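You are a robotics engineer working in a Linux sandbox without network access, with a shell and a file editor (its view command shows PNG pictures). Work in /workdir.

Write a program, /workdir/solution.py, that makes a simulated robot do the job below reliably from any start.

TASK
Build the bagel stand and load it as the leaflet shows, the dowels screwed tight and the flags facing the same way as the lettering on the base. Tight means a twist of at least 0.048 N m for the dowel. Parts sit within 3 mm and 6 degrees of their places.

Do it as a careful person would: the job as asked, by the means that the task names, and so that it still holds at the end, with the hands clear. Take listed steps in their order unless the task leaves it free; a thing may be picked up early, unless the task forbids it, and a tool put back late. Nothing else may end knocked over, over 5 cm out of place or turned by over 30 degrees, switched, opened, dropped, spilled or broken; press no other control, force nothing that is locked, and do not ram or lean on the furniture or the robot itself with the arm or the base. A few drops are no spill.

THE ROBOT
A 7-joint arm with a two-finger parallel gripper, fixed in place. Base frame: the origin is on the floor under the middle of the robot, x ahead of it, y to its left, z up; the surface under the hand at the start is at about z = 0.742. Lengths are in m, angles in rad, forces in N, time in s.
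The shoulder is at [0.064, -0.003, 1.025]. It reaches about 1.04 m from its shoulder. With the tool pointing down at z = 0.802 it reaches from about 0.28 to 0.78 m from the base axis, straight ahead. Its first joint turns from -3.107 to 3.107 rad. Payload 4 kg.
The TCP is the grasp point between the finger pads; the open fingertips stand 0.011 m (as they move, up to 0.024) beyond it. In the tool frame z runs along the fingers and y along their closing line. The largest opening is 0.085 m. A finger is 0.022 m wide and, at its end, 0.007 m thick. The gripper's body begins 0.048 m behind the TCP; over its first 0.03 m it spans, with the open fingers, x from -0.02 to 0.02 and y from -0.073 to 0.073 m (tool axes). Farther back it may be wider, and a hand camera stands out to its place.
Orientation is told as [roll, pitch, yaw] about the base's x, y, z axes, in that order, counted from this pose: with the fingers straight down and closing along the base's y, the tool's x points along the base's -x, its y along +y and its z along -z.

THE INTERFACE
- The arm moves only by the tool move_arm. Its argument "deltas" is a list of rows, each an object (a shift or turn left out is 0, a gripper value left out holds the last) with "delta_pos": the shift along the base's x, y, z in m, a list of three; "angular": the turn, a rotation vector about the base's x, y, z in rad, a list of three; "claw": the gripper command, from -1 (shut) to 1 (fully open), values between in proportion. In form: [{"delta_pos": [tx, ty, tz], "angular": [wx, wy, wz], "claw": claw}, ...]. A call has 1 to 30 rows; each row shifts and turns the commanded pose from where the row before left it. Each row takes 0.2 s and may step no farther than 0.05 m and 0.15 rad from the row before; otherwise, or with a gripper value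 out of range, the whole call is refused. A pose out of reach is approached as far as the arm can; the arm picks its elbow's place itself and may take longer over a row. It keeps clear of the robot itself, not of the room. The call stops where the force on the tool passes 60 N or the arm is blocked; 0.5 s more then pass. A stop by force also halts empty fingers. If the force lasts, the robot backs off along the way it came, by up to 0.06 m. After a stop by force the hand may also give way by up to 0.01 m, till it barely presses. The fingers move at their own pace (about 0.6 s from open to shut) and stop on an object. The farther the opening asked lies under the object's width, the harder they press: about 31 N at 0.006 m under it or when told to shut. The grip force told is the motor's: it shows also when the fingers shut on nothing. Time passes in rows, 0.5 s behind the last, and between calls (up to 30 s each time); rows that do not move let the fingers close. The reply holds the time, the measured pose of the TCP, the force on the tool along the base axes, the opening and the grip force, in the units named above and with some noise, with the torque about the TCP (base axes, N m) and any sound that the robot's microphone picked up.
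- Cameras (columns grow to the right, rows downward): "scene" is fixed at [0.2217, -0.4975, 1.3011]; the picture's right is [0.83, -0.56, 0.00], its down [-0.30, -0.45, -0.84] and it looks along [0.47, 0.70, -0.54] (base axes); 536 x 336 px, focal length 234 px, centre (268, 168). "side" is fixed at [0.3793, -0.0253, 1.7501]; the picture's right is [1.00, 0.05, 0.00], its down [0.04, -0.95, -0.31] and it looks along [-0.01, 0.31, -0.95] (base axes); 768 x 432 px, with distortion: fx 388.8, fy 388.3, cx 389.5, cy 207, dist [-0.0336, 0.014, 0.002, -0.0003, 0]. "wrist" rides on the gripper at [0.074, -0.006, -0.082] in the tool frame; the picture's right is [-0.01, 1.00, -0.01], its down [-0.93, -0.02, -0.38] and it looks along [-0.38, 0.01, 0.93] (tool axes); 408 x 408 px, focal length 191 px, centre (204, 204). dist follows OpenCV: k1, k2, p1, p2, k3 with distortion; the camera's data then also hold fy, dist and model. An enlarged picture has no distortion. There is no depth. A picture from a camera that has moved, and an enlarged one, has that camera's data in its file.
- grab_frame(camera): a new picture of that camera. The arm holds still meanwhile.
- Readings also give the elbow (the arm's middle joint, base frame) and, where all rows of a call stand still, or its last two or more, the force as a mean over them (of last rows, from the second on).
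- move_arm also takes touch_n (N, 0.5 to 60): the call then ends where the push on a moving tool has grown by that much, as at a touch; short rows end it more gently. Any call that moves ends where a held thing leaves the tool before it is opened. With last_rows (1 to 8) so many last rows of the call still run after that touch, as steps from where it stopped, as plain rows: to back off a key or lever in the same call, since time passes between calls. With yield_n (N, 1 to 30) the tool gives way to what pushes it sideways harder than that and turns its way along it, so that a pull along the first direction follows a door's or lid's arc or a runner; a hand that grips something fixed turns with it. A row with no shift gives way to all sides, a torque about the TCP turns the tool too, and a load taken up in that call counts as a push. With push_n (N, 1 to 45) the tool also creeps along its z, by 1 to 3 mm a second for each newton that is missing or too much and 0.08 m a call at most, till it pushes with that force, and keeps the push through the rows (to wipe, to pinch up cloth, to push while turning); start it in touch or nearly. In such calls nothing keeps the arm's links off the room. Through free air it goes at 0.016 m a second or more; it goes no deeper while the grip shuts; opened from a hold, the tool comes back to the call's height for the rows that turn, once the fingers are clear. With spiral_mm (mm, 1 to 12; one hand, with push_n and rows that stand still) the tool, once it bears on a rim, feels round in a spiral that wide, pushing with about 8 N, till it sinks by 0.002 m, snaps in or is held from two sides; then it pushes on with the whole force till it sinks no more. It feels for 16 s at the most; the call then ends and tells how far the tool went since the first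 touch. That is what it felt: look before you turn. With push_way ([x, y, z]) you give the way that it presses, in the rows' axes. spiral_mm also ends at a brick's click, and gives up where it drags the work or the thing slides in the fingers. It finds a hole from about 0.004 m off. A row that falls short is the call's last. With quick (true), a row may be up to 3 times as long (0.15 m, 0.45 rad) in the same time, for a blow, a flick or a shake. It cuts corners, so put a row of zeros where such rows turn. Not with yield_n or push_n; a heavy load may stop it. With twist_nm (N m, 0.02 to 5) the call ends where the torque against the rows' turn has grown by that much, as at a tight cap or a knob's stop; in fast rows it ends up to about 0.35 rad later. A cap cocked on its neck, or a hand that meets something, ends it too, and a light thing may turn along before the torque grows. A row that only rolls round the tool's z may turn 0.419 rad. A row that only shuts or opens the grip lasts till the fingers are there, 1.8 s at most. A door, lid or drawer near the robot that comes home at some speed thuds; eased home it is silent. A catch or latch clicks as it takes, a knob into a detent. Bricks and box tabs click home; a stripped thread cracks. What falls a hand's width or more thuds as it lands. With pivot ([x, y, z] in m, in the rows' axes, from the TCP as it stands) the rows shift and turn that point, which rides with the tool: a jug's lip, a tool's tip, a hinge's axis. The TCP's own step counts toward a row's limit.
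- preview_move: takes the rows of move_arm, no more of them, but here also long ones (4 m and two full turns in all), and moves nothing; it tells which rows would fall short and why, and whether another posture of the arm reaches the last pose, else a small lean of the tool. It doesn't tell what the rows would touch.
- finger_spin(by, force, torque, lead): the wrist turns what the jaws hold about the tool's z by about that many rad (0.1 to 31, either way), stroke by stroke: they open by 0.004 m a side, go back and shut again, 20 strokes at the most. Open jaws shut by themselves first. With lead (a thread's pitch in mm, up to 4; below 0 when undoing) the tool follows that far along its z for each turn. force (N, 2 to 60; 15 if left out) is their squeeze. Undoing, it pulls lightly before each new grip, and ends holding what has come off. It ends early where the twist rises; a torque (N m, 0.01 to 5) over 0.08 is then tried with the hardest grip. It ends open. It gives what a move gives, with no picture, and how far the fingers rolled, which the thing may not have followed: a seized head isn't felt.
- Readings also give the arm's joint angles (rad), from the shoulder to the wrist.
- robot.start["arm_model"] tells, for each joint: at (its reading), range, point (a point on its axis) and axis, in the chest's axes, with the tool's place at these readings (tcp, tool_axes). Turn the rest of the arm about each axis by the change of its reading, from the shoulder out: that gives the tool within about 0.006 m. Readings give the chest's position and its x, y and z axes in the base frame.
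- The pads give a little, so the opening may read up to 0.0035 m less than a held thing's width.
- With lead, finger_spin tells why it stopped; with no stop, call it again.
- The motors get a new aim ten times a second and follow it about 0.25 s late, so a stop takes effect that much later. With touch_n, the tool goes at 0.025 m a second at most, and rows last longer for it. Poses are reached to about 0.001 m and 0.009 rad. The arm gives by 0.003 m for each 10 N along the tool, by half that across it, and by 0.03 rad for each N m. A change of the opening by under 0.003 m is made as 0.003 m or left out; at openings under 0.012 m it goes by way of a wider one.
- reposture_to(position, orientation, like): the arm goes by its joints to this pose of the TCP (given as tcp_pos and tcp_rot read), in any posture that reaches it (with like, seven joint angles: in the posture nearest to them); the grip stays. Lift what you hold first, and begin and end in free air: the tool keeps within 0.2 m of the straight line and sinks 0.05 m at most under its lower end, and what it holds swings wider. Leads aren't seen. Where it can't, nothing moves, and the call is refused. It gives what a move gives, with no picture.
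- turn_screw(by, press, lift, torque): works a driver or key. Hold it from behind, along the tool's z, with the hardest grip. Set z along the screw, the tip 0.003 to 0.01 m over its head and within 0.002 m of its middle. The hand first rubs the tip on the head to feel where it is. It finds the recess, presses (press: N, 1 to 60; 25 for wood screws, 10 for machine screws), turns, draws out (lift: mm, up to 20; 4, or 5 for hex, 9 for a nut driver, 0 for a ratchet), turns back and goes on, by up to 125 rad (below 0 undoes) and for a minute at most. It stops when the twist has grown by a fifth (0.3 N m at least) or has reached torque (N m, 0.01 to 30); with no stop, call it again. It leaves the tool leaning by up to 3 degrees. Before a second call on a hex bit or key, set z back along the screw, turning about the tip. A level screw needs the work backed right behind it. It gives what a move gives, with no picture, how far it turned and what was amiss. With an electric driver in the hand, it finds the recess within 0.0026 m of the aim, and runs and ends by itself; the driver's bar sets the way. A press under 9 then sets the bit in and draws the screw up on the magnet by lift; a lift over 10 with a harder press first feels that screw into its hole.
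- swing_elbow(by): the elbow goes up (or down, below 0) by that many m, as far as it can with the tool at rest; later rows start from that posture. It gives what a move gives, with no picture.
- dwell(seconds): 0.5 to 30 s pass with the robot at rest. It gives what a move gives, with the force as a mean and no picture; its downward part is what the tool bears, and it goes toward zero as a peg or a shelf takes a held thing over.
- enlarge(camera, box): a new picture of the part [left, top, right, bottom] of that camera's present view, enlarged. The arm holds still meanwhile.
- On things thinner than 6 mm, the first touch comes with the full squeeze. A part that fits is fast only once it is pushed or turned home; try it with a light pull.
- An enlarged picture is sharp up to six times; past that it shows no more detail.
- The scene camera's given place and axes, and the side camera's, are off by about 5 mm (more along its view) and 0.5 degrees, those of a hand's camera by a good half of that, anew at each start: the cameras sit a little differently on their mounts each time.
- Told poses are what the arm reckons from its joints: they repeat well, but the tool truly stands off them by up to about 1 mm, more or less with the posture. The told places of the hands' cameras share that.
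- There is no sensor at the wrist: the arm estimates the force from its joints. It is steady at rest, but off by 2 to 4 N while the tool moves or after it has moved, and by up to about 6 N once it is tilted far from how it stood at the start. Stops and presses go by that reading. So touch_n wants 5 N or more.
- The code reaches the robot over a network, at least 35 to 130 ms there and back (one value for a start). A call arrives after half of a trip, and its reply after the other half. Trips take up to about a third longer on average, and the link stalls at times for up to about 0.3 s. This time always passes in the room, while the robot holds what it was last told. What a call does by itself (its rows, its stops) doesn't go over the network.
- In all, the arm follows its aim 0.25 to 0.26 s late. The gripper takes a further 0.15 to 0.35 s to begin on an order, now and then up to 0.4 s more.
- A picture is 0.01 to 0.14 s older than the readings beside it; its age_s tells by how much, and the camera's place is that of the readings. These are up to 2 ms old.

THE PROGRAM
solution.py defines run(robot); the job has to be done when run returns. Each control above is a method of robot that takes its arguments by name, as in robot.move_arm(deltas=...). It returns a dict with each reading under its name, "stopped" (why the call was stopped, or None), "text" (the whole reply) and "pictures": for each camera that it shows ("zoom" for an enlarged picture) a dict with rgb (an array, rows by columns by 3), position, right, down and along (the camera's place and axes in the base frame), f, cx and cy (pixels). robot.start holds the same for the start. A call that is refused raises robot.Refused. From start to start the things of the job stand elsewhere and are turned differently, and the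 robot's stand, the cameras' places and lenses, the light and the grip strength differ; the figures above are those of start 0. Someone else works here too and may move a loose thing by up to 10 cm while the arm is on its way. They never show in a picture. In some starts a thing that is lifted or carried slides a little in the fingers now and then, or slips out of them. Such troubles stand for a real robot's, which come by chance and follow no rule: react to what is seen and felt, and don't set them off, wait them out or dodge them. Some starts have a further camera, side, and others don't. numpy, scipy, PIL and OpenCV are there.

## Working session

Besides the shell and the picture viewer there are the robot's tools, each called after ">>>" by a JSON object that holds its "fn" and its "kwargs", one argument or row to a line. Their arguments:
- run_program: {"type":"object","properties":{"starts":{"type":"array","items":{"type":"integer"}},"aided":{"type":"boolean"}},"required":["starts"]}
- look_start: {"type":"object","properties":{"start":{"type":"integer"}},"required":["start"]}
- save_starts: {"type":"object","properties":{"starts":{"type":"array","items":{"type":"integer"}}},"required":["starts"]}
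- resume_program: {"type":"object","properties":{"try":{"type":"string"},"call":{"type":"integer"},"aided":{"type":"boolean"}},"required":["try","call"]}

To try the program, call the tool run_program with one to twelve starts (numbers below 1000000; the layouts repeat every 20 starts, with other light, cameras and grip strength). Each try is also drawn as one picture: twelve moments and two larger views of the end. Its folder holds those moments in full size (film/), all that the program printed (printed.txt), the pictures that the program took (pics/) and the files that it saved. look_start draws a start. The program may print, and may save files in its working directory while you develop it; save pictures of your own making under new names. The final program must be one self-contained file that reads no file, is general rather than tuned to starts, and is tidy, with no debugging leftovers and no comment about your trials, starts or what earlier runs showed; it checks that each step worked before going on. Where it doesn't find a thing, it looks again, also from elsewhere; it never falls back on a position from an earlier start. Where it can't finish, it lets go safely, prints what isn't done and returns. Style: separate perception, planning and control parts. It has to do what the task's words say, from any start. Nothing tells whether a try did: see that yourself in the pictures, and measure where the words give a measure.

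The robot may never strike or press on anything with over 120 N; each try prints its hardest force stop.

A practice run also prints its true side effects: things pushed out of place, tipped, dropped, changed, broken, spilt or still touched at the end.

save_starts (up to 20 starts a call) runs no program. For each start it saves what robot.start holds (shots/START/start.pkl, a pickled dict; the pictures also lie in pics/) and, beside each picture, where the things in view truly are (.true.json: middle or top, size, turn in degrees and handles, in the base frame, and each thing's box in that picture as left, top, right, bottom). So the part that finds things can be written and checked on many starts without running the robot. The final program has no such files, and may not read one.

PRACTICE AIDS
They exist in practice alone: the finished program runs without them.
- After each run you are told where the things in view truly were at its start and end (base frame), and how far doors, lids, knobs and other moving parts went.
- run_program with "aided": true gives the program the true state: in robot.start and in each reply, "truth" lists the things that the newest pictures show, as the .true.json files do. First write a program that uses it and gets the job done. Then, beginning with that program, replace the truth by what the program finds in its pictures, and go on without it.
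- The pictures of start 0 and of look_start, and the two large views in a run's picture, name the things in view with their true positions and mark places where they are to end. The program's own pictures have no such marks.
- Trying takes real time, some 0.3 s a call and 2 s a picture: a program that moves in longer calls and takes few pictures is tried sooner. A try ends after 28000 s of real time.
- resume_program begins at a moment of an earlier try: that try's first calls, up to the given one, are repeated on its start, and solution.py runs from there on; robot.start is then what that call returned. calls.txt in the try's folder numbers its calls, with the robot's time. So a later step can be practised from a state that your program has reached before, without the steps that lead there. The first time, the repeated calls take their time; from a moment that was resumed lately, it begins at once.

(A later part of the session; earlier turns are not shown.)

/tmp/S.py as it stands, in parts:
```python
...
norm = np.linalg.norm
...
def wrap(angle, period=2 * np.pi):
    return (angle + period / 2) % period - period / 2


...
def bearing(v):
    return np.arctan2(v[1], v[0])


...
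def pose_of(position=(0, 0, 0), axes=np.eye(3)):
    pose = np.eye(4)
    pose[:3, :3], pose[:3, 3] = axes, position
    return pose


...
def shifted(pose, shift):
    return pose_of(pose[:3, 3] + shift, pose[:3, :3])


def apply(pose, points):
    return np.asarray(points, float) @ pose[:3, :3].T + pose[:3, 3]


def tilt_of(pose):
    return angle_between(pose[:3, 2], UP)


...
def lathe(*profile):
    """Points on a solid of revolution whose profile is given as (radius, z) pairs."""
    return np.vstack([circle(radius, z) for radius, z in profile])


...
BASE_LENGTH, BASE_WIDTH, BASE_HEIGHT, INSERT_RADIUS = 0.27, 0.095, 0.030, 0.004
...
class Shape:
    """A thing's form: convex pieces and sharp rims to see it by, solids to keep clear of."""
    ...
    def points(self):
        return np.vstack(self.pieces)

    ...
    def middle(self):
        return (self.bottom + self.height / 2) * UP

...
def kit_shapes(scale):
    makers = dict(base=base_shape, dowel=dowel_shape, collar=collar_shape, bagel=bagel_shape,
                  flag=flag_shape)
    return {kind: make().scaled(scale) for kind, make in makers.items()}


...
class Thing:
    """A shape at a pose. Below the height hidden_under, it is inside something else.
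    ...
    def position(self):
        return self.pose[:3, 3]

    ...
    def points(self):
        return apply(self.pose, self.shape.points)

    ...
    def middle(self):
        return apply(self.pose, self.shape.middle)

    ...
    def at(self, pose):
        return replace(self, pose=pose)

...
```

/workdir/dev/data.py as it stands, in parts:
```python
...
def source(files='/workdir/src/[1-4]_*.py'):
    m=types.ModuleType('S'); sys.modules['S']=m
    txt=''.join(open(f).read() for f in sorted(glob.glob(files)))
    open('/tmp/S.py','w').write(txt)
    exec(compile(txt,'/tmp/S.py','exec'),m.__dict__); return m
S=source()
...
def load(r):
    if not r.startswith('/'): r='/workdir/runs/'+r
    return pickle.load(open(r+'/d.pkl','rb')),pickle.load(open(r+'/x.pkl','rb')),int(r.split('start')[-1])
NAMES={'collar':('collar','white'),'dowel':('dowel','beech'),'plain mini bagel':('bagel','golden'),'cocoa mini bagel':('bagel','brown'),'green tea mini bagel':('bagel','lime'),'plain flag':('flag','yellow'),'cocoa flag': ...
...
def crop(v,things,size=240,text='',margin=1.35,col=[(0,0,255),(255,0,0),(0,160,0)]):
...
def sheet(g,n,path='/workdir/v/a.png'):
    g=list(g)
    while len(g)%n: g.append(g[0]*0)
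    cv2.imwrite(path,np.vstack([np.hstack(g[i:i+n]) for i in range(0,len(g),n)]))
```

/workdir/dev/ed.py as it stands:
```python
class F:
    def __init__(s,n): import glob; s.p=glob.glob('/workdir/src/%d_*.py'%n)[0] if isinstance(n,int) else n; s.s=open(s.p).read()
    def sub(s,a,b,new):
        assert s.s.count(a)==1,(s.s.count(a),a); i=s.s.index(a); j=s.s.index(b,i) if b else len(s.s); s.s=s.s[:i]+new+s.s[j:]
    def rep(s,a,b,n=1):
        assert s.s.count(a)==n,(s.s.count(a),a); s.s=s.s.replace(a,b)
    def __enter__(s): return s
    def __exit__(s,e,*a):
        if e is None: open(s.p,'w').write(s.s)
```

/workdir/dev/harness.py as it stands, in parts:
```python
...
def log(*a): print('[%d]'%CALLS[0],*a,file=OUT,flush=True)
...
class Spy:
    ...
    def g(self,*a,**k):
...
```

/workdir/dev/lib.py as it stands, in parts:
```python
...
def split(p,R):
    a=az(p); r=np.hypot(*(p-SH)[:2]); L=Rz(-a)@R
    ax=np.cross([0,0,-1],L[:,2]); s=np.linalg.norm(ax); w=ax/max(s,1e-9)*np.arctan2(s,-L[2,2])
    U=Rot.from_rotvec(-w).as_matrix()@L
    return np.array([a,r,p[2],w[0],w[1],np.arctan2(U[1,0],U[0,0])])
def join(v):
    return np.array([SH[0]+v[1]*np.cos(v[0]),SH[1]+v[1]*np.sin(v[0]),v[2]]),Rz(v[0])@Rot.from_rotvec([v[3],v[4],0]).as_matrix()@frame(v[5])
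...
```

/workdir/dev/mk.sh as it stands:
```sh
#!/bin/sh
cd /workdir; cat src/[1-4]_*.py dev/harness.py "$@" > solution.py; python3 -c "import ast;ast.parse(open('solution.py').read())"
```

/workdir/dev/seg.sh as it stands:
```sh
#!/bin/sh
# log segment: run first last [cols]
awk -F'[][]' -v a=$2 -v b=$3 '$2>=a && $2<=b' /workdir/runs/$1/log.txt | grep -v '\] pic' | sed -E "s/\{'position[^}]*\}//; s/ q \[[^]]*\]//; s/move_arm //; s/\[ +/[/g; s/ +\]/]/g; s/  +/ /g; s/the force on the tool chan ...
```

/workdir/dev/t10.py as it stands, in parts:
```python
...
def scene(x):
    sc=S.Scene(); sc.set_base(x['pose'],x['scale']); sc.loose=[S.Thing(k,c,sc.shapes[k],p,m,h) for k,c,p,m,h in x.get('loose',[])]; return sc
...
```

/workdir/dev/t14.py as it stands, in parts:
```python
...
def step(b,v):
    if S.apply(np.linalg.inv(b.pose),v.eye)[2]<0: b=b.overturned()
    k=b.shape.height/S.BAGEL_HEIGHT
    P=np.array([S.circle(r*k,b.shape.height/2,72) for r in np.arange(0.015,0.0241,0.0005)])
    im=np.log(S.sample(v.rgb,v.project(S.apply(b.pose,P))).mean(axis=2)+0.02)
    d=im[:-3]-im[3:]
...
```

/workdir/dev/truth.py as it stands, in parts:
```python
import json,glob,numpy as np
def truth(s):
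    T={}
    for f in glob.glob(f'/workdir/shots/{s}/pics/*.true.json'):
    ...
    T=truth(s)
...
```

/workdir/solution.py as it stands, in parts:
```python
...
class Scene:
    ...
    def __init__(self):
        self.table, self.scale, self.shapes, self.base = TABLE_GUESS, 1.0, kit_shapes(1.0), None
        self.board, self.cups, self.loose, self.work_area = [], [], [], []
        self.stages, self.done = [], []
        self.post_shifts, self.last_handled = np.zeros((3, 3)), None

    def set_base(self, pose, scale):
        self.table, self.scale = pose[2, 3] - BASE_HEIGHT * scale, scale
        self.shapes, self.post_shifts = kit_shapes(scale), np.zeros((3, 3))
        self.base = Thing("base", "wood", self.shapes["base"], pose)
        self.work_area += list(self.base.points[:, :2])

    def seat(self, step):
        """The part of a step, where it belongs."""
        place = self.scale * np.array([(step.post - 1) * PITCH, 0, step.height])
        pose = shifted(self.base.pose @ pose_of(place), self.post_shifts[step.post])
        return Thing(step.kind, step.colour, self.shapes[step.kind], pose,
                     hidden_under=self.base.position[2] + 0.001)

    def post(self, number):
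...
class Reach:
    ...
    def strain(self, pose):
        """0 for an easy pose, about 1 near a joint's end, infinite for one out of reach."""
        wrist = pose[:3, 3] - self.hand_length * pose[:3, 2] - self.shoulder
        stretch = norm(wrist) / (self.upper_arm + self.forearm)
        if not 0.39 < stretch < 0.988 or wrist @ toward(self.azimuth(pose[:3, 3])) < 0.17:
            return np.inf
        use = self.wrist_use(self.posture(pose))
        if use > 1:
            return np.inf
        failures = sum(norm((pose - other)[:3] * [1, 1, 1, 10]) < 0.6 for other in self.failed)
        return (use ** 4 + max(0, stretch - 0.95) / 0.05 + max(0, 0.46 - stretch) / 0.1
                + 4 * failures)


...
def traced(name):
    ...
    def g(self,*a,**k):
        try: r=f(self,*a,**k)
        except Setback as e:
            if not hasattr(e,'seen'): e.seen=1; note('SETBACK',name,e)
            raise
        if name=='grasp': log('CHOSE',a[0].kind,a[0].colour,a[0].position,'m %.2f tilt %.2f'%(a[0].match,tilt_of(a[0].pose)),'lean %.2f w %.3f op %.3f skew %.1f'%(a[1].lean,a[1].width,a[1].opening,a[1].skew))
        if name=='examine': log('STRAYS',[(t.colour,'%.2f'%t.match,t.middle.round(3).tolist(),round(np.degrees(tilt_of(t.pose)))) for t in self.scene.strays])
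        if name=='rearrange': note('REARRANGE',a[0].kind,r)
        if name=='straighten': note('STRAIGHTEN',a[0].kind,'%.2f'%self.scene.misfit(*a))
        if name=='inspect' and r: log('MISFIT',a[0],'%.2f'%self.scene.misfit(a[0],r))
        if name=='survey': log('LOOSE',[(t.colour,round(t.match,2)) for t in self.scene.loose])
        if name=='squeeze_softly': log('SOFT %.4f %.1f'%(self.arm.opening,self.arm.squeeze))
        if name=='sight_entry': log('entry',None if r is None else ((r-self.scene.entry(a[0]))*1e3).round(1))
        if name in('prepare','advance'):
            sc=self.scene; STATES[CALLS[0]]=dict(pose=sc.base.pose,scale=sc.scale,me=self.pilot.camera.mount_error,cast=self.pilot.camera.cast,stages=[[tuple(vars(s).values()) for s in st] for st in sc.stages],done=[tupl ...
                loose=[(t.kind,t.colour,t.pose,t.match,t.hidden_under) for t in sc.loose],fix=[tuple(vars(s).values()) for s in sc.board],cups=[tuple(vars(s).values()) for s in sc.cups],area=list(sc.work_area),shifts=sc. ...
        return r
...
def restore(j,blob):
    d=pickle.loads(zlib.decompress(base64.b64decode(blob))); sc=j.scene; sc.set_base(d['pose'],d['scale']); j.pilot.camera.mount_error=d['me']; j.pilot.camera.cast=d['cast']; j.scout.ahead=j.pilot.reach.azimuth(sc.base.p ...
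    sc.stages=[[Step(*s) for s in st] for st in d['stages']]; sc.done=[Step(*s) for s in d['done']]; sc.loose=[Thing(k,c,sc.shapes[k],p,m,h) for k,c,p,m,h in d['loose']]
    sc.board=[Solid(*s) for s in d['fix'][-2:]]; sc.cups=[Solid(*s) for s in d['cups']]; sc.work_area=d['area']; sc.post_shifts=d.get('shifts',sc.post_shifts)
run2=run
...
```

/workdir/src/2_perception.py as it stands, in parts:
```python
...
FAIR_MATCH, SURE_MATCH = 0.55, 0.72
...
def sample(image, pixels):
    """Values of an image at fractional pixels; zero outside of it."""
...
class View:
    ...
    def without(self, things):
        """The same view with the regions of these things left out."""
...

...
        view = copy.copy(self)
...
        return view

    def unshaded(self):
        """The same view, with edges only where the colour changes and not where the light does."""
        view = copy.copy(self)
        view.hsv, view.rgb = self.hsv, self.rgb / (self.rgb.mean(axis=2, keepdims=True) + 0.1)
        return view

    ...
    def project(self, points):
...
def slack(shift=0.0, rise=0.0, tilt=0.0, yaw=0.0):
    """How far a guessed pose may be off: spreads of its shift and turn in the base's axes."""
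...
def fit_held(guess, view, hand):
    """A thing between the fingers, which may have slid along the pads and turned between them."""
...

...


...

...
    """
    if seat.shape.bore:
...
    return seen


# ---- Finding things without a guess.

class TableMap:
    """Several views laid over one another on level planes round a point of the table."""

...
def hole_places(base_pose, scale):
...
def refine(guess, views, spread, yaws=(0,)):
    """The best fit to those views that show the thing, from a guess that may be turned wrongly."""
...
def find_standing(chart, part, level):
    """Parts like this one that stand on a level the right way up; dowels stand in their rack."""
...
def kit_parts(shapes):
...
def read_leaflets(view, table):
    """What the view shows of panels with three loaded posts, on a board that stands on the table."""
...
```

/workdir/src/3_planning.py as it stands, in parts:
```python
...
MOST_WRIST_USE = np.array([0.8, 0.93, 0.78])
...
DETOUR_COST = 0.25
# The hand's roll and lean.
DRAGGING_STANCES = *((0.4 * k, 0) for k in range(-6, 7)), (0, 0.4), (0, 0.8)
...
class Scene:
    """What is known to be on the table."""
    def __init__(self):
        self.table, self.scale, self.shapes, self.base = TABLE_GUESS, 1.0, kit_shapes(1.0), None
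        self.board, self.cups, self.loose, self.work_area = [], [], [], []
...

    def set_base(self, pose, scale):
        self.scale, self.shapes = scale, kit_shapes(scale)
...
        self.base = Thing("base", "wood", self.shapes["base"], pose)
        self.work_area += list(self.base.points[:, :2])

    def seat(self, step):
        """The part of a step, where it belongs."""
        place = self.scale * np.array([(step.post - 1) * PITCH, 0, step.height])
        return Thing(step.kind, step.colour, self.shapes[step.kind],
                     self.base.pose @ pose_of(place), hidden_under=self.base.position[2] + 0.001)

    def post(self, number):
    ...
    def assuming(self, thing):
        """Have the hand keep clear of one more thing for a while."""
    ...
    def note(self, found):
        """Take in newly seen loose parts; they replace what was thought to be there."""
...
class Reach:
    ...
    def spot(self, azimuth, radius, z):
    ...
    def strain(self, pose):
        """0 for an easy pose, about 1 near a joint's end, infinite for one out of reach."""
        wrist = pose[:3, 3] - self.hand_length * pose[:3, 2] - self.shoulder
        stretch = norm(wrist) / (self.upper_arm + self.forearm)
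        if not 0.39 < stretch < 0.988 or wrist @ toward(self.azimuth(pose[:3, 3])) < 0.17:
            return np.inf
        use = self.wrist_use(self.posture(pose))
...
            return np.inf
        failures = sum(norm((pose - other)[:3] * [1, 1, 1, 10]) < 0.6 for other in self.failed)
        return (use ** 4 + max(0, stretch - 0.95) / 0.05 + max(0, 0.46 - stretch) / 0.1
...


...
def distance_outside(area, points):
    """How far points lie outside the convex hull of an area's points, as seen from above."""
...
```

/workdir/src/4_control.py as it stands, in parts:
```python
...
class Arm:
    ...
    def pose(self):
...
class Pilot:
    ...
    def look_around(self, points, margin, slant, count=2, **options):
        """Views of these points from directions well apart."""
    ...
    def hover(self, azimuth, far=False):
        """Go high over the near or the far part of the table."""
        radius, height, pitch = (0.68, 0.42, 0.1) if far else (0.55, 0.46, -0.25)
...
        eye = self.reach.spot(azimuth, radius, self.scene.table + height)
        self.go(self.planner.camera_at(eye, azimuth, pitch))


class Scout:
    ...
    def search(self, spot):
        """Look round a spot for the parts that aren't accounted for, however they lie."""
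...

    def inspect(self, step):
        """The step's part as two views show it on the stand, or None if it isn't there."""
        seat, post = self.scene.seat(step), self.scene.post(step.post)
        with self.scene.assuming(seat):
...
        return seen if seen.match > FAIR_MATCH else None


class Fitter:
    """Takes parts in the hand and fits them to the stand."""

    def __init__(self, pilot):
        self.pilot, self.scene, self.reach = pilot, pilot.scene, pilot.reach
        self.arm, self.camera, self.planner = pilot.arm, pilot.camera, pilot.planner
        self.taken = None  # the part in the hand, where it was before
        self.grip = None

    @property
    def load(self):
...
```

```bash
cd /workdir && diff -rq src old/src_ctx5; python3 - <<'EOF'
import sys; sys.path.insert(0,'dev')
from ed import F
with F(2) as f:
    f.rep('''    def unshaded(self):
''','''    def moved(self, shift):
        """The same picture, taken to be from a place that is shifted."""
        view = copy.copy(self)
        view.pose, view.eye = shifted(self.pose, shift), self.eye + shift
        return view

    def unshaded(self):
''')
    f.rep('''

# ---- Finding things without a guess.
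''','''

def anchored(view, post):
    """The view, shifted so that it shows a post exactly where that is taken to be."""
    seen = fit(post, [view], np.vstack([0.002 * view.pose[:3, :2], np.zeros((3, 2))]))
    return view.moved(post.position - seen.position) if seen.match > FAIR_MATCH else view


def fit_seated(seat, post, views):
    """A part near its seat, measured so that the errors of the camera's place don't count.

    A ring is measured against its post. Other parts have no play, so a small shift isn't real.
    """
    if seat.shape.bore:
        bare = replace(post, hidden_under=seat.points[:, 2].max() + 0.003)
        views = [anchored(view, bare).without([bare]) for view in views]
    seen = fit(seat, views, slack(0.002, 0.002, 0.03, 0.1 * (seat.kind == "flag")))
    if not seat.shape.bore and norm(seen.position - seat.position) < 0.005:
        return seen.at(pose_of(seat.position, seen.pose[:3, :3]))
    return seen


# ---- Finding things without a guess.
''')
with F(3) as f:
    f.rep('''        self.stages, self.done = [], []
        self.post_shifts, self.last_handled = np.zeros((3, 3)), None
''','''        self.stages, self.done, self.last_handled = [], [], None
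''')
    f.rep('''        self.table, self.scale = pose[2, 3] - BASE_HEIGHT * scale, scale
        self.shapes, self.post_shifts = kit_shapes(scale), np.zeros((3, 3))
''','''        self.scale, self.shapes = scale, kit_shapes(scale)
        self.table = pose[2, 3] - BASE_HEIGHT * scale
''')
    f.rep('''        pose = shifted(self.base.pose @ pose_of(place), self.post_shifts[step.post])
        return Thing(step.kind, step.colour, self.shapes[step.kind], pose,
                     hidden_under=self.base.position[2] + 0.001)
''','''        return Thing(step.kind, step.colour, self.shapes[step.kind],
                     self.base.pose @ pose_of(place), hidden_under=self.base.position[2] + 0.001)
''')
    f.rep('''DETOUR_COST = 0.25
''','''MOST_AZIMUTH = 1.65  # farther to the left, the arm meets the robot's own mast
DETOUR_COST = 0.25
''')
    f.rep('''        if use > 1:
            return np.inf
''','''        if use > 1 or bearing(wrist) > MOST_AZIMUTH:
            return np.inf
''')
    f.rep('''                + 4 * failures)''','''                + max(0, 1 + (bearing(wrist) - MOST_AZIMUTH) / 0.2) + 4 * failures)''')
with F(4) as f:
    f.rep('''        eye = self.reach.spot(azimuth, radius, self.scene.table + height)
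''','''        azimuth = min(azimuth, MOST_AZIMUTH - 0.07)
        eye = self.reach.spot(azimuth, radius, self.scene.table + height)
''')
    f.sub('''    def inspect(self, step):''','''

class Fitter:''','''    def inspect(self, step):
        """The step's part as two views show it on the stand, or None if it isn't there."""
        seat, post = self.scene.seat(step), self.scene.post(step.post)
        with self.scene.assuming(seat):
            views = self.pilot.look_around(np.vstack([seat.points, post.position]), 0.02, 0.6)
        seen = fit_seated(seat, post, views)
        return seen if seen.match > FAIR_MATCH else None
''')
with F('dev/harness.py') as f:
    f.rep(",shifts=sc.post_shifts.copy()","")
    f.rep("; sc.post_shifts=d.get('shifts',sc.post_shifts)","")
EOF
cat > dev/t26.py <<'EOF'
import sys; sys.path.insert(0,'/workdir/dev')
from data import *
np.set_printoptions(precision=4,suppress=True,linewidth=200)
_fit=S.fit; M=[]
def fit(*a): t=_fit(*a); M.append(round(t.match,2)); return t
S.fit=fit
for r in sys.argv[1:]:
    L,x,s=load(r); sh=S.kit_shapes(x['scale']); print(r); H=S.hole_places(x['pose'],x['scale']); seenv=set()
    for f in x['fits']:
        if f['tag']!='inspect' or f['call'] in seenv: continue
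        seenv.add(f['call'])
        if f['kind']=='dowel': continue
        k=np.argmin(np.linalg.norm((H-f['guess'][:3,3])[:,:2],axis=1))
        seat=S.Thing(f['kind'],f['colour'],sh[f['kind']],S.pose_of(np.r_[H[k,:2],f['guess'][2,3]],x['pose'][:3,:3]),0,f['hid'])
        post=S.Thing('dowel','beech',sh['dowel'],S.pose_of(H[k]+S.UP*S.POST_HEIGHT*x['scale']),0,f['hid'])
        M.clear(); t=S.fit_seated(seat,post,[view(L[i]) for i in f['views']])
        print(' ',f['call'],f['colour'],k,((t.position-seat.position)*1e3).round(1),'tilt %.1f'%np.degrees(S.tilt_of(t.pose)),M)
EOF
timeout 500 python3 dev/t26.py 046_start56 046_start60
```

```text
046_start56
  201 white 0 [ 0.3  0.9 -1.3] tilt 1.6 [1.0, 1.0, 0.95]
  239 white 0 [-0.7  0.2  0.8] tilt 0.9 [1.0, 1.0, 1.0]
  243 white 0 [-0.8  0.2  0.8] tilt 0.9 [1.0, 1.0, 1.0]
  262 white 0 [-0.3 -0.7  0.4] tilt 1.1 [1.0, 1.0, 0.95]
  296 white 1 [-0.4  0.5  2.3] tilt 0.7 [1.0, 1.0, 1.0]
  319 white 1 [-0.4  0.9  1.8] tilt 0.7 [1.0, 1.0, 1.0]
  341 white 1 [0.1 0.5 1.7] tilt 0.8 [1.0, 1.0, 1.0]
  375 white 2 [-0.   0.1  1.6] tilt 0.9 [1.0, 1.0, 1.0]
  398 white 2 [-0.4 -0.5  1.7] tilt 0.8 [1.0, 1.0, 1.0]
  436 brown 1 [1.3 1.9 1.5] tilt 0.6 [1.0, 1.0, 1.0]
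  461 brown 1 [0.9 0.9 3.1] tilt 1.4 [1.0, 1.0, 1.0]
  499 brown 1 [-0.4  1.4  2.7] tilt 1.5 [1.0, 1.0, 1.0]
  554 lime 2 [0.2 2.7 2. ] tilt 0.3 [1.0, 1.0, 1.0]
  578 lime 2 [0.9 1.9 2.1] tilt 0.5 [1.0, 1.0, 1.0]
  607 lime 2 [-0.   1.2  1.9] tilt 0.3 [1.0, 1.0, 1.0]
  649 golden 0 [ 1.   0.2 -0.1] tilt 3.4 [1.0, 1.0, 0.99]
  688 golden 0 [-2.4 -0.4 -0.4] tilt 3.0 [1.0, 1.0, 1.0]
  719 golden 0 [0.9 2.1 1.5] tilt 2.0 [1.0, 1.0, 1.0]
  759 lime 2 [ 1.5  1.3 -1.3] tilt 1.0 [1.0, 1.0, 1.0]
  787 lime 2 [-1.  -0.1 -0.6] tilt 1.3 [1.0, 1.0, 0.99]
  837 brown 1 [ 3.   0.8 -0.4] tilt 1.7 [1.0, 1.0, 1.0]
  887 golden 0 [-0.7  0.2  0.9] tilt 0.7 [1.0, 1.0, 0.87]
  923 golden 0 [0.5 0.6 0. ] tilt 2.3 [1.0, 1.0, 1.0]
  959 lime 2 [1.7 1.5 0.1] tilt 1.7 [1.0, 1.0, 1.0]
  988 lime 2 [-0.   0.8  0.2] tilt 1.5 [1.0, 1.0, 1.0]
  1013 green 2 [0. 0. 0.] tilt 0.5 [0.89]
  1092 yellow 0 [0. 0. 0.] tilt 0.4 [0.86]
  1117 red 1 [0. 0. 0.] tilt 1.0 [0.93]
  1132 red 1 [0. 0. 0.] tilt 0.6 [0.85]
046_start60
  203 white 0 [-0.3 -0.7  0. ] tilt 0.5 [1.0, 1.0, 1.0]
  234 white 1 [-0.4  0.5 -0.1] tilt 0.7 [1.0, 1.0, 1.0]
  262 white 2 [-0.6  0.7 -0.4] tilt 0.2 [1.0, 1.0, 1.0]
  309 lime 2 [ 0.3  0.3 -0.3] tilt 1.0 [1.0, 1.0, 1.0]
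  346 golden 0 [ 0.1 -0.   0.3] tilt 2.1 [1.0, 1.0, 1.0]
  398 brown 1 [-0.   0.5  0.2] tilt 2.3 [1.0, 1.0, 0.98]
  441 lime 2 [ 0.2 -0.2  0.3] tilt 0.6 [1.0, 1.0, 1.0]
  474 golden 0 [ 0.1  0.4 -1.1] tilt 3.0 [1.0, 1.0, 1.0]
  525 brown 1 [ 0.6 -1.8  0.2] tilt 2.0 [1.0, 1.0, 0.98]
  582 lime 2 [-0.4  1.3 -0.2] tilt 0.4 [1.0, 1.0, 1.0]
  628 golden 0 [-1.5 -1.5 -0.1] tilt 1.3 [1.0, 1.0, 1.0]
  651 golden 0 [-0.7 -0.5 -0.2] tilt 2.5 [1.0, 1.0, 1.0]
  675 red 1 [0. 0. 0.] tilt 0.4 [0.97]
  700 yellow 0 [0. 0. 0.] tilt 0.5 [0.97]
  725 green 2 [0. 0. 0.] tilt 0.7 [0.95]
```

```bash
cd /workdir && cat > dev/t27.py <<'EOF'
import sys,re,pickle,numpy as np
for r in sys.argv[1:]:
    x=pickle.load(open('/workdir/runs/%s/x.pkl'%r,'rb')); k=x['scale']; o=[]; cur=None
    for l in open('/workdir/runs/%s/log.txt'%r):
        m=re.search(r' t\d+ \[([^]]*)\]',l)
        if m: p=np.array(m.group(1).split(),float)
        m=re.search(r'CHOSE (\w+) (\w+).*lean (\S+) w (\S+)',l)
        if m: cur=m.groups(); z0=p[2]
        if 'thread_on' in l and "'touch_n': 6" in l and cur[0] in('flag','dowel'):
            rise=dict(flag=0.147*k,dowel=0.03*k-0.006-0.0075)[cur[0]]
            o.append('%s%s:%.1f%s'%(cur[1][0],cur[2][1:3],(p[2]-z0-rise)*1e3,'*'*('stopped' in l)))
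    big=[(f['call'],f['kind'],((f['pose']-f['guess'])[:3,3]*1e3).round().tolist(),round(f['match'],2)) for f in x['fits'] if f['tag']=='measure_load' and f['kind']!='flag' and np.linalg.norm((f['pose']-f['guess'])[:3,3])>0.0025 and f['match']>0.8]
    print(r,' '.join(o),big)
EOF
python3 dev/t27.py 041_start46 041_start47 041_start48 041_start49 046_start54 046_start56 046_start57 046_start60; python3 - <<'EOF'
import sys; sys.path.insert(0,'/workdir/dev')
from data import *
L,x,s=load('046_start56'); g=[]
for l in L:
    if l['call'] in (1002,1027,1035,1047,1055,1070,1077,1083):
        v=view(l); u,w=np.meshgrid(np.linspace(-0.022,0.022,150),np.linspace(0.04,-0.07,375)); P=S.apply(l['H'],np.dstack([w,u,np.full_like(u,0.024)]))
        im=S.sample(l['rgb'],v.project(P))[:,:,::-1]; im=cv2.resize((255*(im/255)**0.6).astype(np.uint8),None,fx=1.1,fy=1.5); cv2.putText(im,str(l['call']),(2,12),0,0.42,(255,0,0),1); g.append(im)
sheet(g,8)
EOF
```

```text
041_start46  [(109, 'dowel', [-1.0, -5.0, -7.0], 0.83)]
041_start47  []
041_start48  [(57, 'dowel', [0.0, -2.0, -3.0], 0.81), (57, 'dowel', [0.0, -3.0, -3.0], 0.81), (61, 'dowel', [-0.0, -2.0, -2.0], 0.81), (61, 'dowel', [-0.0, -2.0, -3.0], 0.81), (146, 'dowel', [-1.0, -3.0, -5.0], 0.81), (154, 'dowel', [-1.0, -3.0, -4.0], 0.8), (154, 'dowel', [-1.0, -3.0, -4.0], 0.8), (158, 'dowel', [-0.0, -2.0, -4.0], 0.8), (158, 'dowel', [-0.0, -2.0, -4.0], 0.8), (162, 'dowel', [-1.0, -2.0, -3.0], 0.82), (162, 'dowel', [-1.0, -2.0, -4.0], 0.82)]
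041_start49  [(101, 'dowel', [-2.0, -3.0, -6.0], 0.81)]
046_start54 b.4:0.6* b.4:0.9 b.4:0.2 r.0:0.4 y.0:1.7 g.0:0.3 []
046_start56 b.2:0.4 b.4:-0.3* b.4:0.3 g.3:-0.5 y.3:5.6* y.3:5.6* y.3:5.8* y.3:11.3* y.3:23.7* y.3:11.1* r.3:-0.4 []
046_start57 b.2:0.2 b.2:0.4* b.2:0.2* g.0:0.3 r.3:-0.1 y.5:0.5 [(100, 'dowel', [0.0, -1.0, -2.0], 0.8), (100, 'dowel', [-0.0, -2.0, -3.0], 0.8)]
046_start60 b.2:-0.4 b.2:-0.1 b.2:1.7 r.0:0.2 y.3:-0.4 g.5:0.4 []
```

View /workdir/v/a.png

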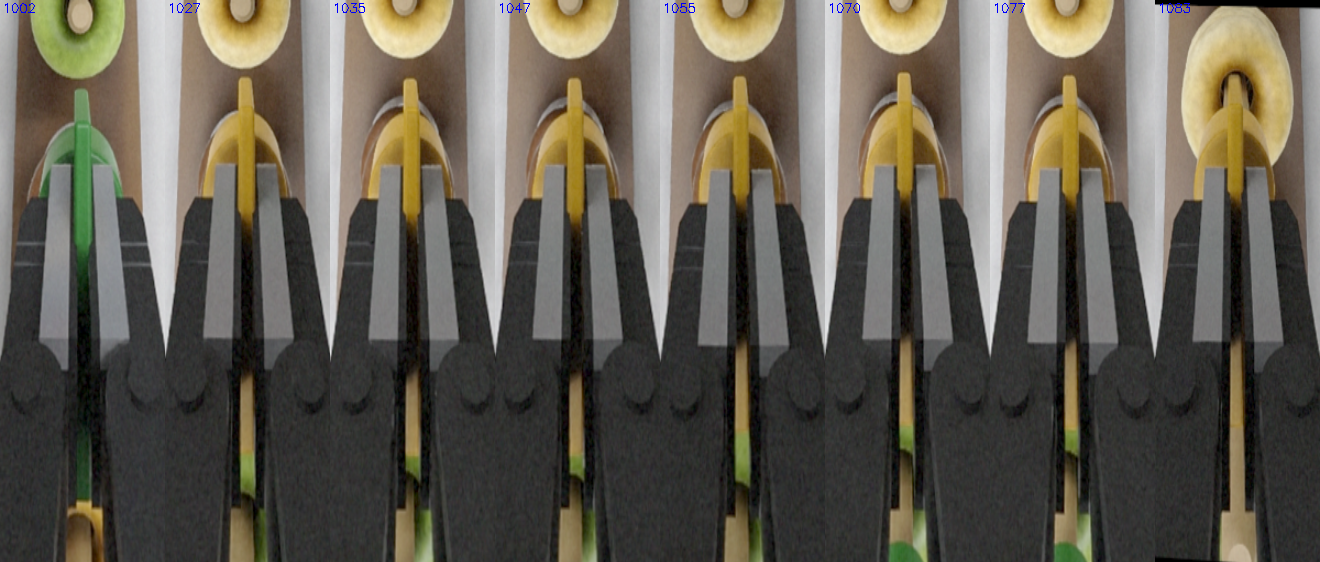

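```bash
cd /workdir && cat > dev/t28.py <<'EOF'
import sys; sys.path.insert(0,'/workdir/dev')
from data import *
g=[]
for r in sys.argv[1:]:
    L,x,s=load(r); sh=S.kit_shapes(x['scale']); done=set(); o=[]
    for f in x['fits']:
        if f['tag']!='measure_load' or f['kind']!='dowel' or f['call'] in done: continue
        done.add(f['call']); l=L[f['views'][0]]; v=view(l); t=S.Thing('dowel','beech',sh['dowel'],f['guess']); foot=t.shape.bottom*S.UP
        a=S.fit_held(t,v,l['H']); b=S.fit_held(a.at(S.shifted(a.pose,0.0056*S.UP)),v,l['H'])
        da=(S.apply(a.pose,foot)-S.apply(t.pose,foot))*1e3; db=(S.apply(b.pose,foot)-S.apply(a.pose,foot))*1e3
        o.append('%d m%.2f dz%.1f |%.1f,%.1f'%(f['call'],a.match,da[2],np.linalg.norm(db[:2]),db[2]))
        if a.match<0.85 and len(g)<12: g.append(crop(v,[a],240,'%d %d %.2f'%(s,f['call'],a.match)))
    print(r,'; '.join(o))
sheet(g,6)
EOF
timeout 500 python3 dev/t28.py 041_start46 041_start47 041_start48 041_start49 046_start54 046_start56 046_start57 046_start60
```

```text
041_start46 63 m0.98 dz-0.1 |0.3,2.1; 65 m1.00 dz0.5 |0.5,3.0; 107 m0.81 dz-0.8 |0.4,2.2; 109 m0.82 dz-0.4 |0.4,2.7; 149 m1.00 dz0.5 |0.5,2.8; 151 m1.00 dz0.2 |0.4,2.7
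041_start47 55 m0.82 dz-0.2 |0.5,3.1; 57 m0.83 dz-0.2 |0.4,2.8; 99 m0.82 dz0.4 |0.5,3.1; 101 m0.81 dz-0.4 |0.5,2.9; 136 m0.99 dz-0.7 |0.5,2.8; 138 m1.00 dz-0.2 |0.5,3.0
041_start48 55 m0.81 dz-0.8 |0.5,3.2; 57 m0.81 dz-1.0 |0.2,2.3; 61 m0.81 dz-1.0 |0.5,2.4; 102 m1.00 dz-0.2 |0.5,2.5; 104 m1.00 dz0.3 |0.6,3.4; 144 m0.79 dz-2.0 |0.5,2.3; 146 m0.80 dz-0.2 |0.0,3.0; 152 m0.80 dz-0.9 |0.1,2.9; 154 m0.80 dz-1.1 |0.3,1.6; 158 m0.80 dz-1.7 |0.4,1.7; 162 m0.81 dz-1.3 |0.4,1.8
041_start49 58 m0.73 dz0.6 |0.5,3.2; 60 m0.77 dz-0.6 |0.5,2.9; 99 m0.79 dz-0.1 |0.6,3.3; 101 m0.79 dz0.1 |0.5,2.8; 136 m0.74 dz0.4 |0.5,3.1; 138 m0.76 dz-0.1 |0.5,3.1
046_start54 53 m0.83 dz0.3 |0.6,4.5; 55 m0.86 dz0.0 |0.6,4.4; 94 m0.76 dz0.3 |0.6,4.5; 96 m0.90 dz0.2 |0.6,4.6; 135 m0.79 dz0.3 |0.6,4.5; 137 m0.89 dz0.2 |0.5,4.4
046_start56 57 m0.70 dz-0.8 |2.3,3.6; 59 m0.76 dz-0.4 |2.7,2.6; 63 m0.76 dz-0.4 |0.5,3.2; 102 m1.00 dz0.5 |0.4,4.6; 104 m1.00 dz-0.3 |0.5,4.4; 144 m1.00 dz0.1 |0.4,4.5; 146 m1.00 dz-0.3 |0.4,4.4
046_start57 55 m0.77 dz0.6 |0.6,4.0; 57 m0.78 dz0.0 |0.5,3.3; 98 m0.77 dz-0.2 |0.6,3.4; 100 m0.80 dz-1.0 |0.3,2.6; 140 m1.00 dz0.8 |0.6,3.8; 142 m1.00 dz-0.7 |0.5,3.1
046_start60 58 m0.76 dz-0.1 |0.5,2.9; 60 m0.77 dz-0.3 |0.6,2.7; 103 m0.99 dz0.4 |0.5,3.1; 105 m1.00 dz0.3 |0.5,3.0; 145 m0.80 dz-1.3 |0.5,2.6; 147 m0.79 dz-1.6 |0.3,1.9; 151 m0.79 dz-1.0 |0.5,2.8
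```

View /workdir/v/a.png

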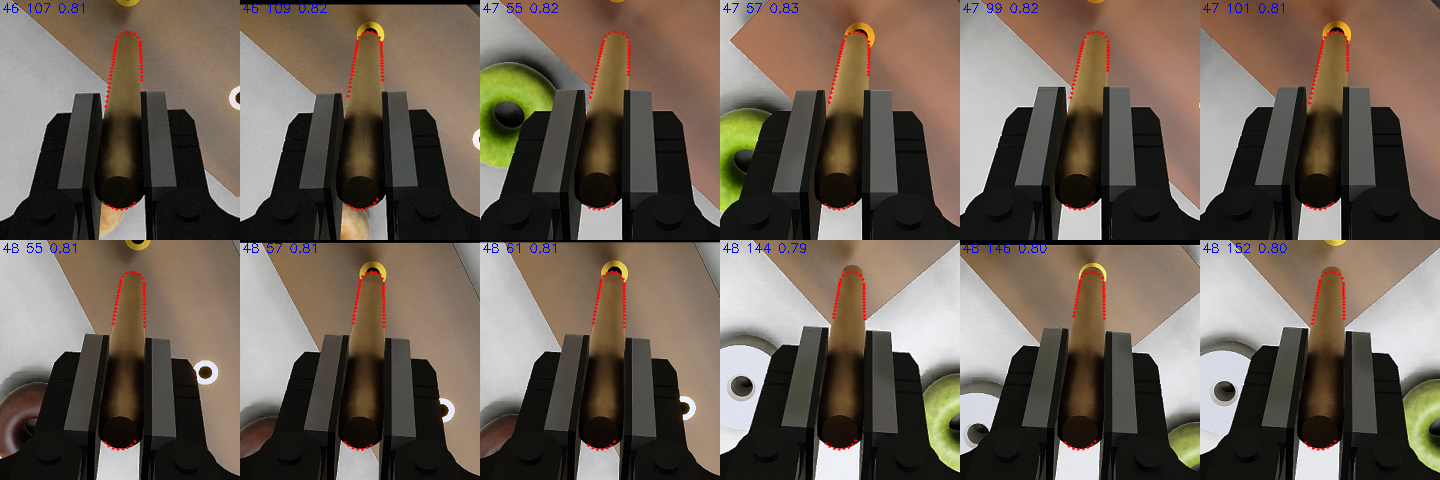

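```bash
cd /workdir && dev/seg.sh 041_start48 130 170 | grep -E 'fit|thread|CHOSE'; cat > dev/t29.py <<'EOF'
import sys; sys.path.insert(0,'/workdir/dev')
from data import *
g=[]
for r,cs in (('041_start48',(144,146,152,162)),('046_start56',(57,59,63)),('046_start60',(145,147)),('046_start57',(100,))):
    L,x,s=load(r); sh=S.kit_shapes(x['scale']); done=set()
    for f in x['fits']:
        if f['tag']!='measure_load' or f['call'] not in cs or f['call'] in done: continue
        done.add(f['call']); l=L[f['views'][0]]; v=view(l); t=S.Thing('dowel','beech',sh['dowel'],f['guess'])
        a=S.fit_held(t,v,l['H']); box=S.Thing('x','',S.Shape([S.lathe((0.011,-0.13),(0.011,-0.129))],[]),a.pose,0,9)
        g.append(crop(v,[box,a,t],260,'%d %d %.2f'%(s,f['call'],a.match),col=[0,(0,0,255),(255,0,0)]))
sheet(g,5)
EOF
timeout 200 python3 dev/t29.py
```

```text
[131] CHOSE beech dowel on the right [0.2945 0.6773 0.8947] m 1.00 lean 0.25 w 0.012 op 0.032 skew 0.0
[136] fit grasp dowel beech m 1.00 d [-0.3 -0.4 0.] rot [0. -0. -0.4] [0.2941 0.6769 0.8947]
[144] fit measure_load dowel beech m 0.79 d [-0.2 -0.6 -2.1] rot [-1.4 0.3 -0.] [0.4443 0.3031 0.9303]
[144] fit measure_load dowel beech m 0.79 d [-0.3 -0.9 -2.6] rot [-1.4 0.3 -0.] [0.4442 0.3029 0.9298]
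[144] fit measure_load dowel beech m 0.79 d [-0. 0.5 -0.7] rot [-2.5 0.6 -0.] [0.4445 0.3042 0.9317]
[146] fit measure_load dowel beech m 0.80 d [0. -0. -0.2] rot [0.5 -0.1 -0.] [0.4491 0.3243 0.9241]
[146] fit measure_load dowel beech m 0.80 d [0. 0.2 0.1] rot [0.2 -0.1 0.] [0.4491 0.3244 0.9244]
[146] fit measure_load dowel beech m 0.81 d [-0.7 -3.2 -5.3] rot [2.5 -0.6 -0.] [0.4483 0.321 0.919]
[149] thread_on 12 {'touch_n': 6} t536 [0.4492 0.3235 0.9097] F [0.4 -0.5 0.] op 0.0116 51.4N stopped in row 9: 
[150] thread_on 3 t537 [0.4485 0.3236 0.9325] F [1.4 -0.8 -4.3] op 0.0116 51.2N 
[152] fit measure_load dowel beech m 0.80 d [-0. -0.3 -0.9] rot [0. -0. -0.] [0.4443 0.3038 0.9322]
[152] fit measure_load dowel beech m 0.80 d [-0.1 -0.5 -1.2] rot [-0.3 0.1 0.] [0.4442 0.3036 0.9318]
[152] fit measure_load dowel beech m 0.79 d [0.4 1.5 1.9] rot [-1.7 0.4 0.] [0.4447 0.3057 0.935]
[154] fit measure_load dowel beech m 0.80 d [-0.2 -1.1 -1.2] rot [1.3 -0.3 -0.] [0.4479 0.3245 0.9228]
[154] fit measure_load dowel beech m 0.80 d [-0.6 -2.7 -3.6] rot [1.8 -0.4 -0.] [0.4476 0.3229 0.9204]
[154] fit measure_load dowel beech m 0.80 d [-0.7 -3.1 -4.4] rot [1.9 -0.4 -0.] [0.4474 0.3225 0.9196]
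[158] fit measure_load dowel beech m 0.80 d [0. -0.5 -1.7] rot [0.4 -0.1 -0.] [0.45 0.3239 0.9231]
[158] fit measure_load dowel beech m 0.80 d [-0.3 -1.8 -3.5] rot [0.8 -0.2 -0.] [0.4497 0.3226 0.9212]
[158] fit measure_load dowel beech m 0.80 d [-0.4 -2.3 -4.3] rot [0.9 -0.2 -0.] [0.4495 0.3221 0.9204]
[162] fit measure_load dowel beech m 0.81 d [-0.3 -0.9 -1.3] rot [0.2 -0.1 0.] [0.4482 0.3241 0.924]
[162] fit measure_load dowel beech m 0.82 d [-0.6 -2. -2.9] rot [0.5 -0.1 0.] [0.448 0.3231 0.9224]
[162] fit measure_load dowel beech m 0.82 d [-0.7 -2.4 -3.5] rot [0.6 -0.1 0.] [0.4479 0.3227 0.9217]
[165] thread_on 11 {'touch_n': 6} t551 [0.4502 0.3264 0.9077] F [-1.9 -0.2 1.1] op 0.0116 51.8N 
[167] thread_on 4 t554 [0.45 0.3264 0.9583] F [1.4 0.3 -1.7] op 0.0260 0.1N 
```

View /workdir/v/a.png

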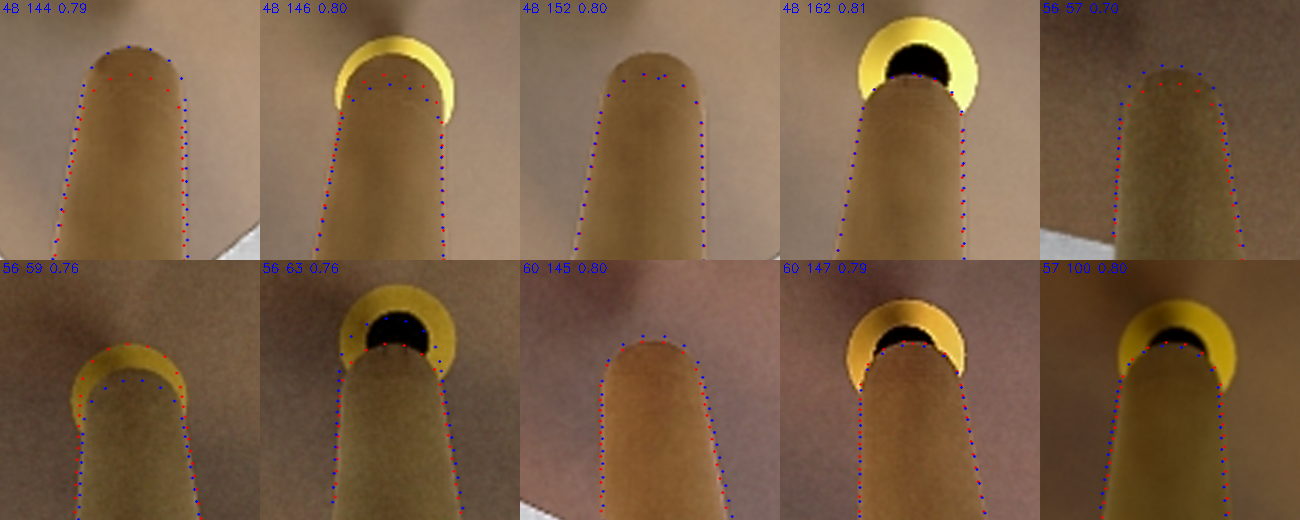

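```bash
cd /workdir && cat > dev/t30.py <<'EOF'
# regression: survey detection on logged runs, and refit of logged fits
import sys,os; sys.path.insert(0,'/workdir/dev')
import data; from data import *
if os.environ.get('SRC'): S=data.S=source(os.environ['SRC']+'/[1-4]_*.py')
from collections import defaultdict
St=defaultdict(list)
for r in sys.argv[1:]:
    L,x,s=load(r); sc=S.Scene(); sc.set_base(x['pose'],x['scale']); V=[view(l,x['me'],L[-1]['cast']) for l in L if l['tag']=='survey'][:10]
    lf=max((q for v in V for q in S.read_leaflets(v,sc.table)),key=lambda q:q.match); sc.board=lf.board
    ch=S.TableMap(V,sc.base.position,0.6)
    sc.note([t for p in S.kit_parts(sc.shapes) for t in S.find_standing(ch,p,sc.table) if S.distance_outside(sc.base.points[:,:2],t.middle[None])>0])
    T=truth(s); bad=[(t.colour,round(t.match,2)) for t in sc.loose if not any(NAMES[u['name']]==(t.kind,t.colour) and np.linalg.norm(t.middle[:2]-u['centre'][:2])<0.008 for u in T)]
    print(r,len(sc.loose),bad,'base %.2f'%S.refine(sc.base,V,S.BASE_SLACK).match)
    for t in sc.loose: St['survey',t.kind].append((t.match,0))
    seen=set()
    for f in x.get('fits',[]):
        if f['tag'] in('grasp','sight_entry','tighten','measure_load','inspect') and f['kind'] in('dowel','flag') and f['call'] not in seen and not (f['tag']=='inspect' and f['hid']>sc.base.position[2]+0.002):
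            seen.add(f['call']); g=S.Thing(f['kind'],f['colour'],sc.shapes[f['kind']],f['guess'],0,f['hid']); vs=[view(L[i]) for i in f['views']]
            t=S.fit_held(g,vs[0],L[f['views'][0]]['H']) if f['tag']=='measure_load' else S.fit(g,vs,f['spread'])
            St[f['tag'],f['kind']].append((t.match,1e3*np.abs(t.points-g.points).max()))
for k,v in St.items(): v=np.array(v); print(k,len(v),np.percentile(v[:,0],[0,10,50]).round(2),np.percentile(v[:,1],[50,90,100]).round(1))
EOF
python3 - <<'EOF'
import sys; sys.path.insert(0,'dev')
from ed import F
with F(2) as f:
    f.rep('''        run = np.append(0, np.cumsum(norm(np.diff(flat[order], axis=0), axis=1)))
        steps = max(int(run[-1] * count / 1200), 4)
        place = np.interp((np.arange(steps) + 0.5) * run[-1] / steps, run, np.arange(len(run)))
''','''        place = stations_round(flat[order], 1200 / count)
''')
    f.rep('''def outline(thing, view, count=110):''','''def stations_round(loop, spacing):
    """Fractional indices along a closed convex line. They crowd at bends, so that ends count."""
    sides = np.diff(loop, axis=0)
    lengths, headings = norm(sides, axis=1), bearing(sides.T)
    bends = np.abs(wrap(headings - np.roll(headings, 1)))
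    run = np.append(0, np.cumsum(lengths + 0.06 * lengths.sum() * (bends + np.roll(bends, -1))))
    count = max(int(lengths.sum() / spacing), 4)
    return np.interp((np.arange(count) + 0.5) * run[-1] / count, run, np.arange(len(run)))


def outline(thing, view, count=110):''')
EOF
R="041_start46 041_start47 041_start48 041_start49 046_start54 046_start56 046_start57 046_start60"
(SRC=old/src_ctx5 timeout 500 python3 dev/t30.py $R > /tmp/a.txt 2>&1 &) ; timeout 500 python3 dev/t30.py $R; sleep 5; cat /tmp/a.txt; timeout 60 python3 dev/t29.py
```

```text
041_start46 17 [('beech', 0.97)] base 0.92
041_start47 17 [('beech', 0.84)] base 0.97
041_start48 17 [('beech', 1.0)] base 0.94
041_start49 17 [('beech', 0.96)] base 0.99
046_start54 17 [('beech', 1.0)] base 0.98
046_start56 17 [('beech', 0.93)] base 0.79
046_start57 17 [('beech', 0.89)] base 0.96
046_start60 17 [('beech', 0.99)] base 0.99
('survey', 'dowel') 24 [0.82 0.88 0.97] [0. 0. 0.]
('survey', 'bagel') 64 [0.63 0.71 0.92] [0. 0. 0.]
('survey', 'flag') 24 [0.63 0.77 0.92] [0. 0. 0.]
('survey', 'collar') 24 [0.76 0.84 0.93] [0. 0. 0.]
('grasp', 'dowel') 24 [1. 1. 1.] [0.8 1.2 2.8]
('measure_load', 'dowel') 55 [0.73 0.76 0.81] [0.7 2.1 4.5]
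('tighten', 'dowel') 24 [1. 1. 1.] [0.8 1.2 1.6]
('inspect', 'dowel') 24 [0.87 1.   1.  ] [0.7 2.  2.6]
('sight_entry', 'dowel') 88 [0.85 1.   1.  ] [0.7 1.8 3.1]
('grasp', 'flag') 25 [0.82 0.96 0.98] [0.6 1.2 2.3]
('measure_load', 'flag') 65 [0.68 0.79 0.94] [0.9 3.9 8.2]
('inspect', 'flag') 25 [0.81 0.86 0.95] [1.2 2.5 2.7]
041_start46 17 [('beech', 0.93)] base 0.92
041_start47 17 [('beech', 0.79)] base 0.96
041_start48 17 [('beech', 0.95)] base 0.94
041_start49 17 [('beech', 0.87)] base 0.99
046_start54 17 [('beech', 1.0)] base 0.98
046_start56 17 [('beech', 0.91)] base 0.77
046_start57 17 [('beech', 0.84)] base 0.95
046_start60 17 [('beech', 0.99)] base 1.00
('survey', 'dowel') 24 [0.72 0.8  0.94] [0. 0. 0.]
('survey', 'bagel') 64 [0.63 0.73 0.93] [0. 0. 0.]
('survey', 'flag') 24 [0.62 0.77 0.92] [0. 0. 0.]
('survey', 'collar') 24 [0.76 0.84 0.93] [0. 0. 0.]
('grasp', 'dowel') 24 [1. 1. 1.] [0.8 1.2 2.8]
('measure_load', 'dowel') 55 [0.7  0.76 0.81] [0.8 2.  4.2]
('tighten', 'dowel') 24 [1. 1. 1.] [1.  1.5 2.4]
('inspect', 'dowel') 24 [0.98 1.   1.  ] [0.6 2.  2.7]
('sight_entry', 'dowel') 88 [0.87 1.   1.  ] [0.7 1.8 3.1]
('grasp', 'flag') 25 [0.81 0.96 0.98] [0.6 1.2 2.3]
('measure_load', 'flag') 65 [0.65 0.8  0.93] [0.7 1.7 4.9]
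('inspect', 'flag') 25 [0.85 0.89 0.96] [1.4 2.5 2.7]
```

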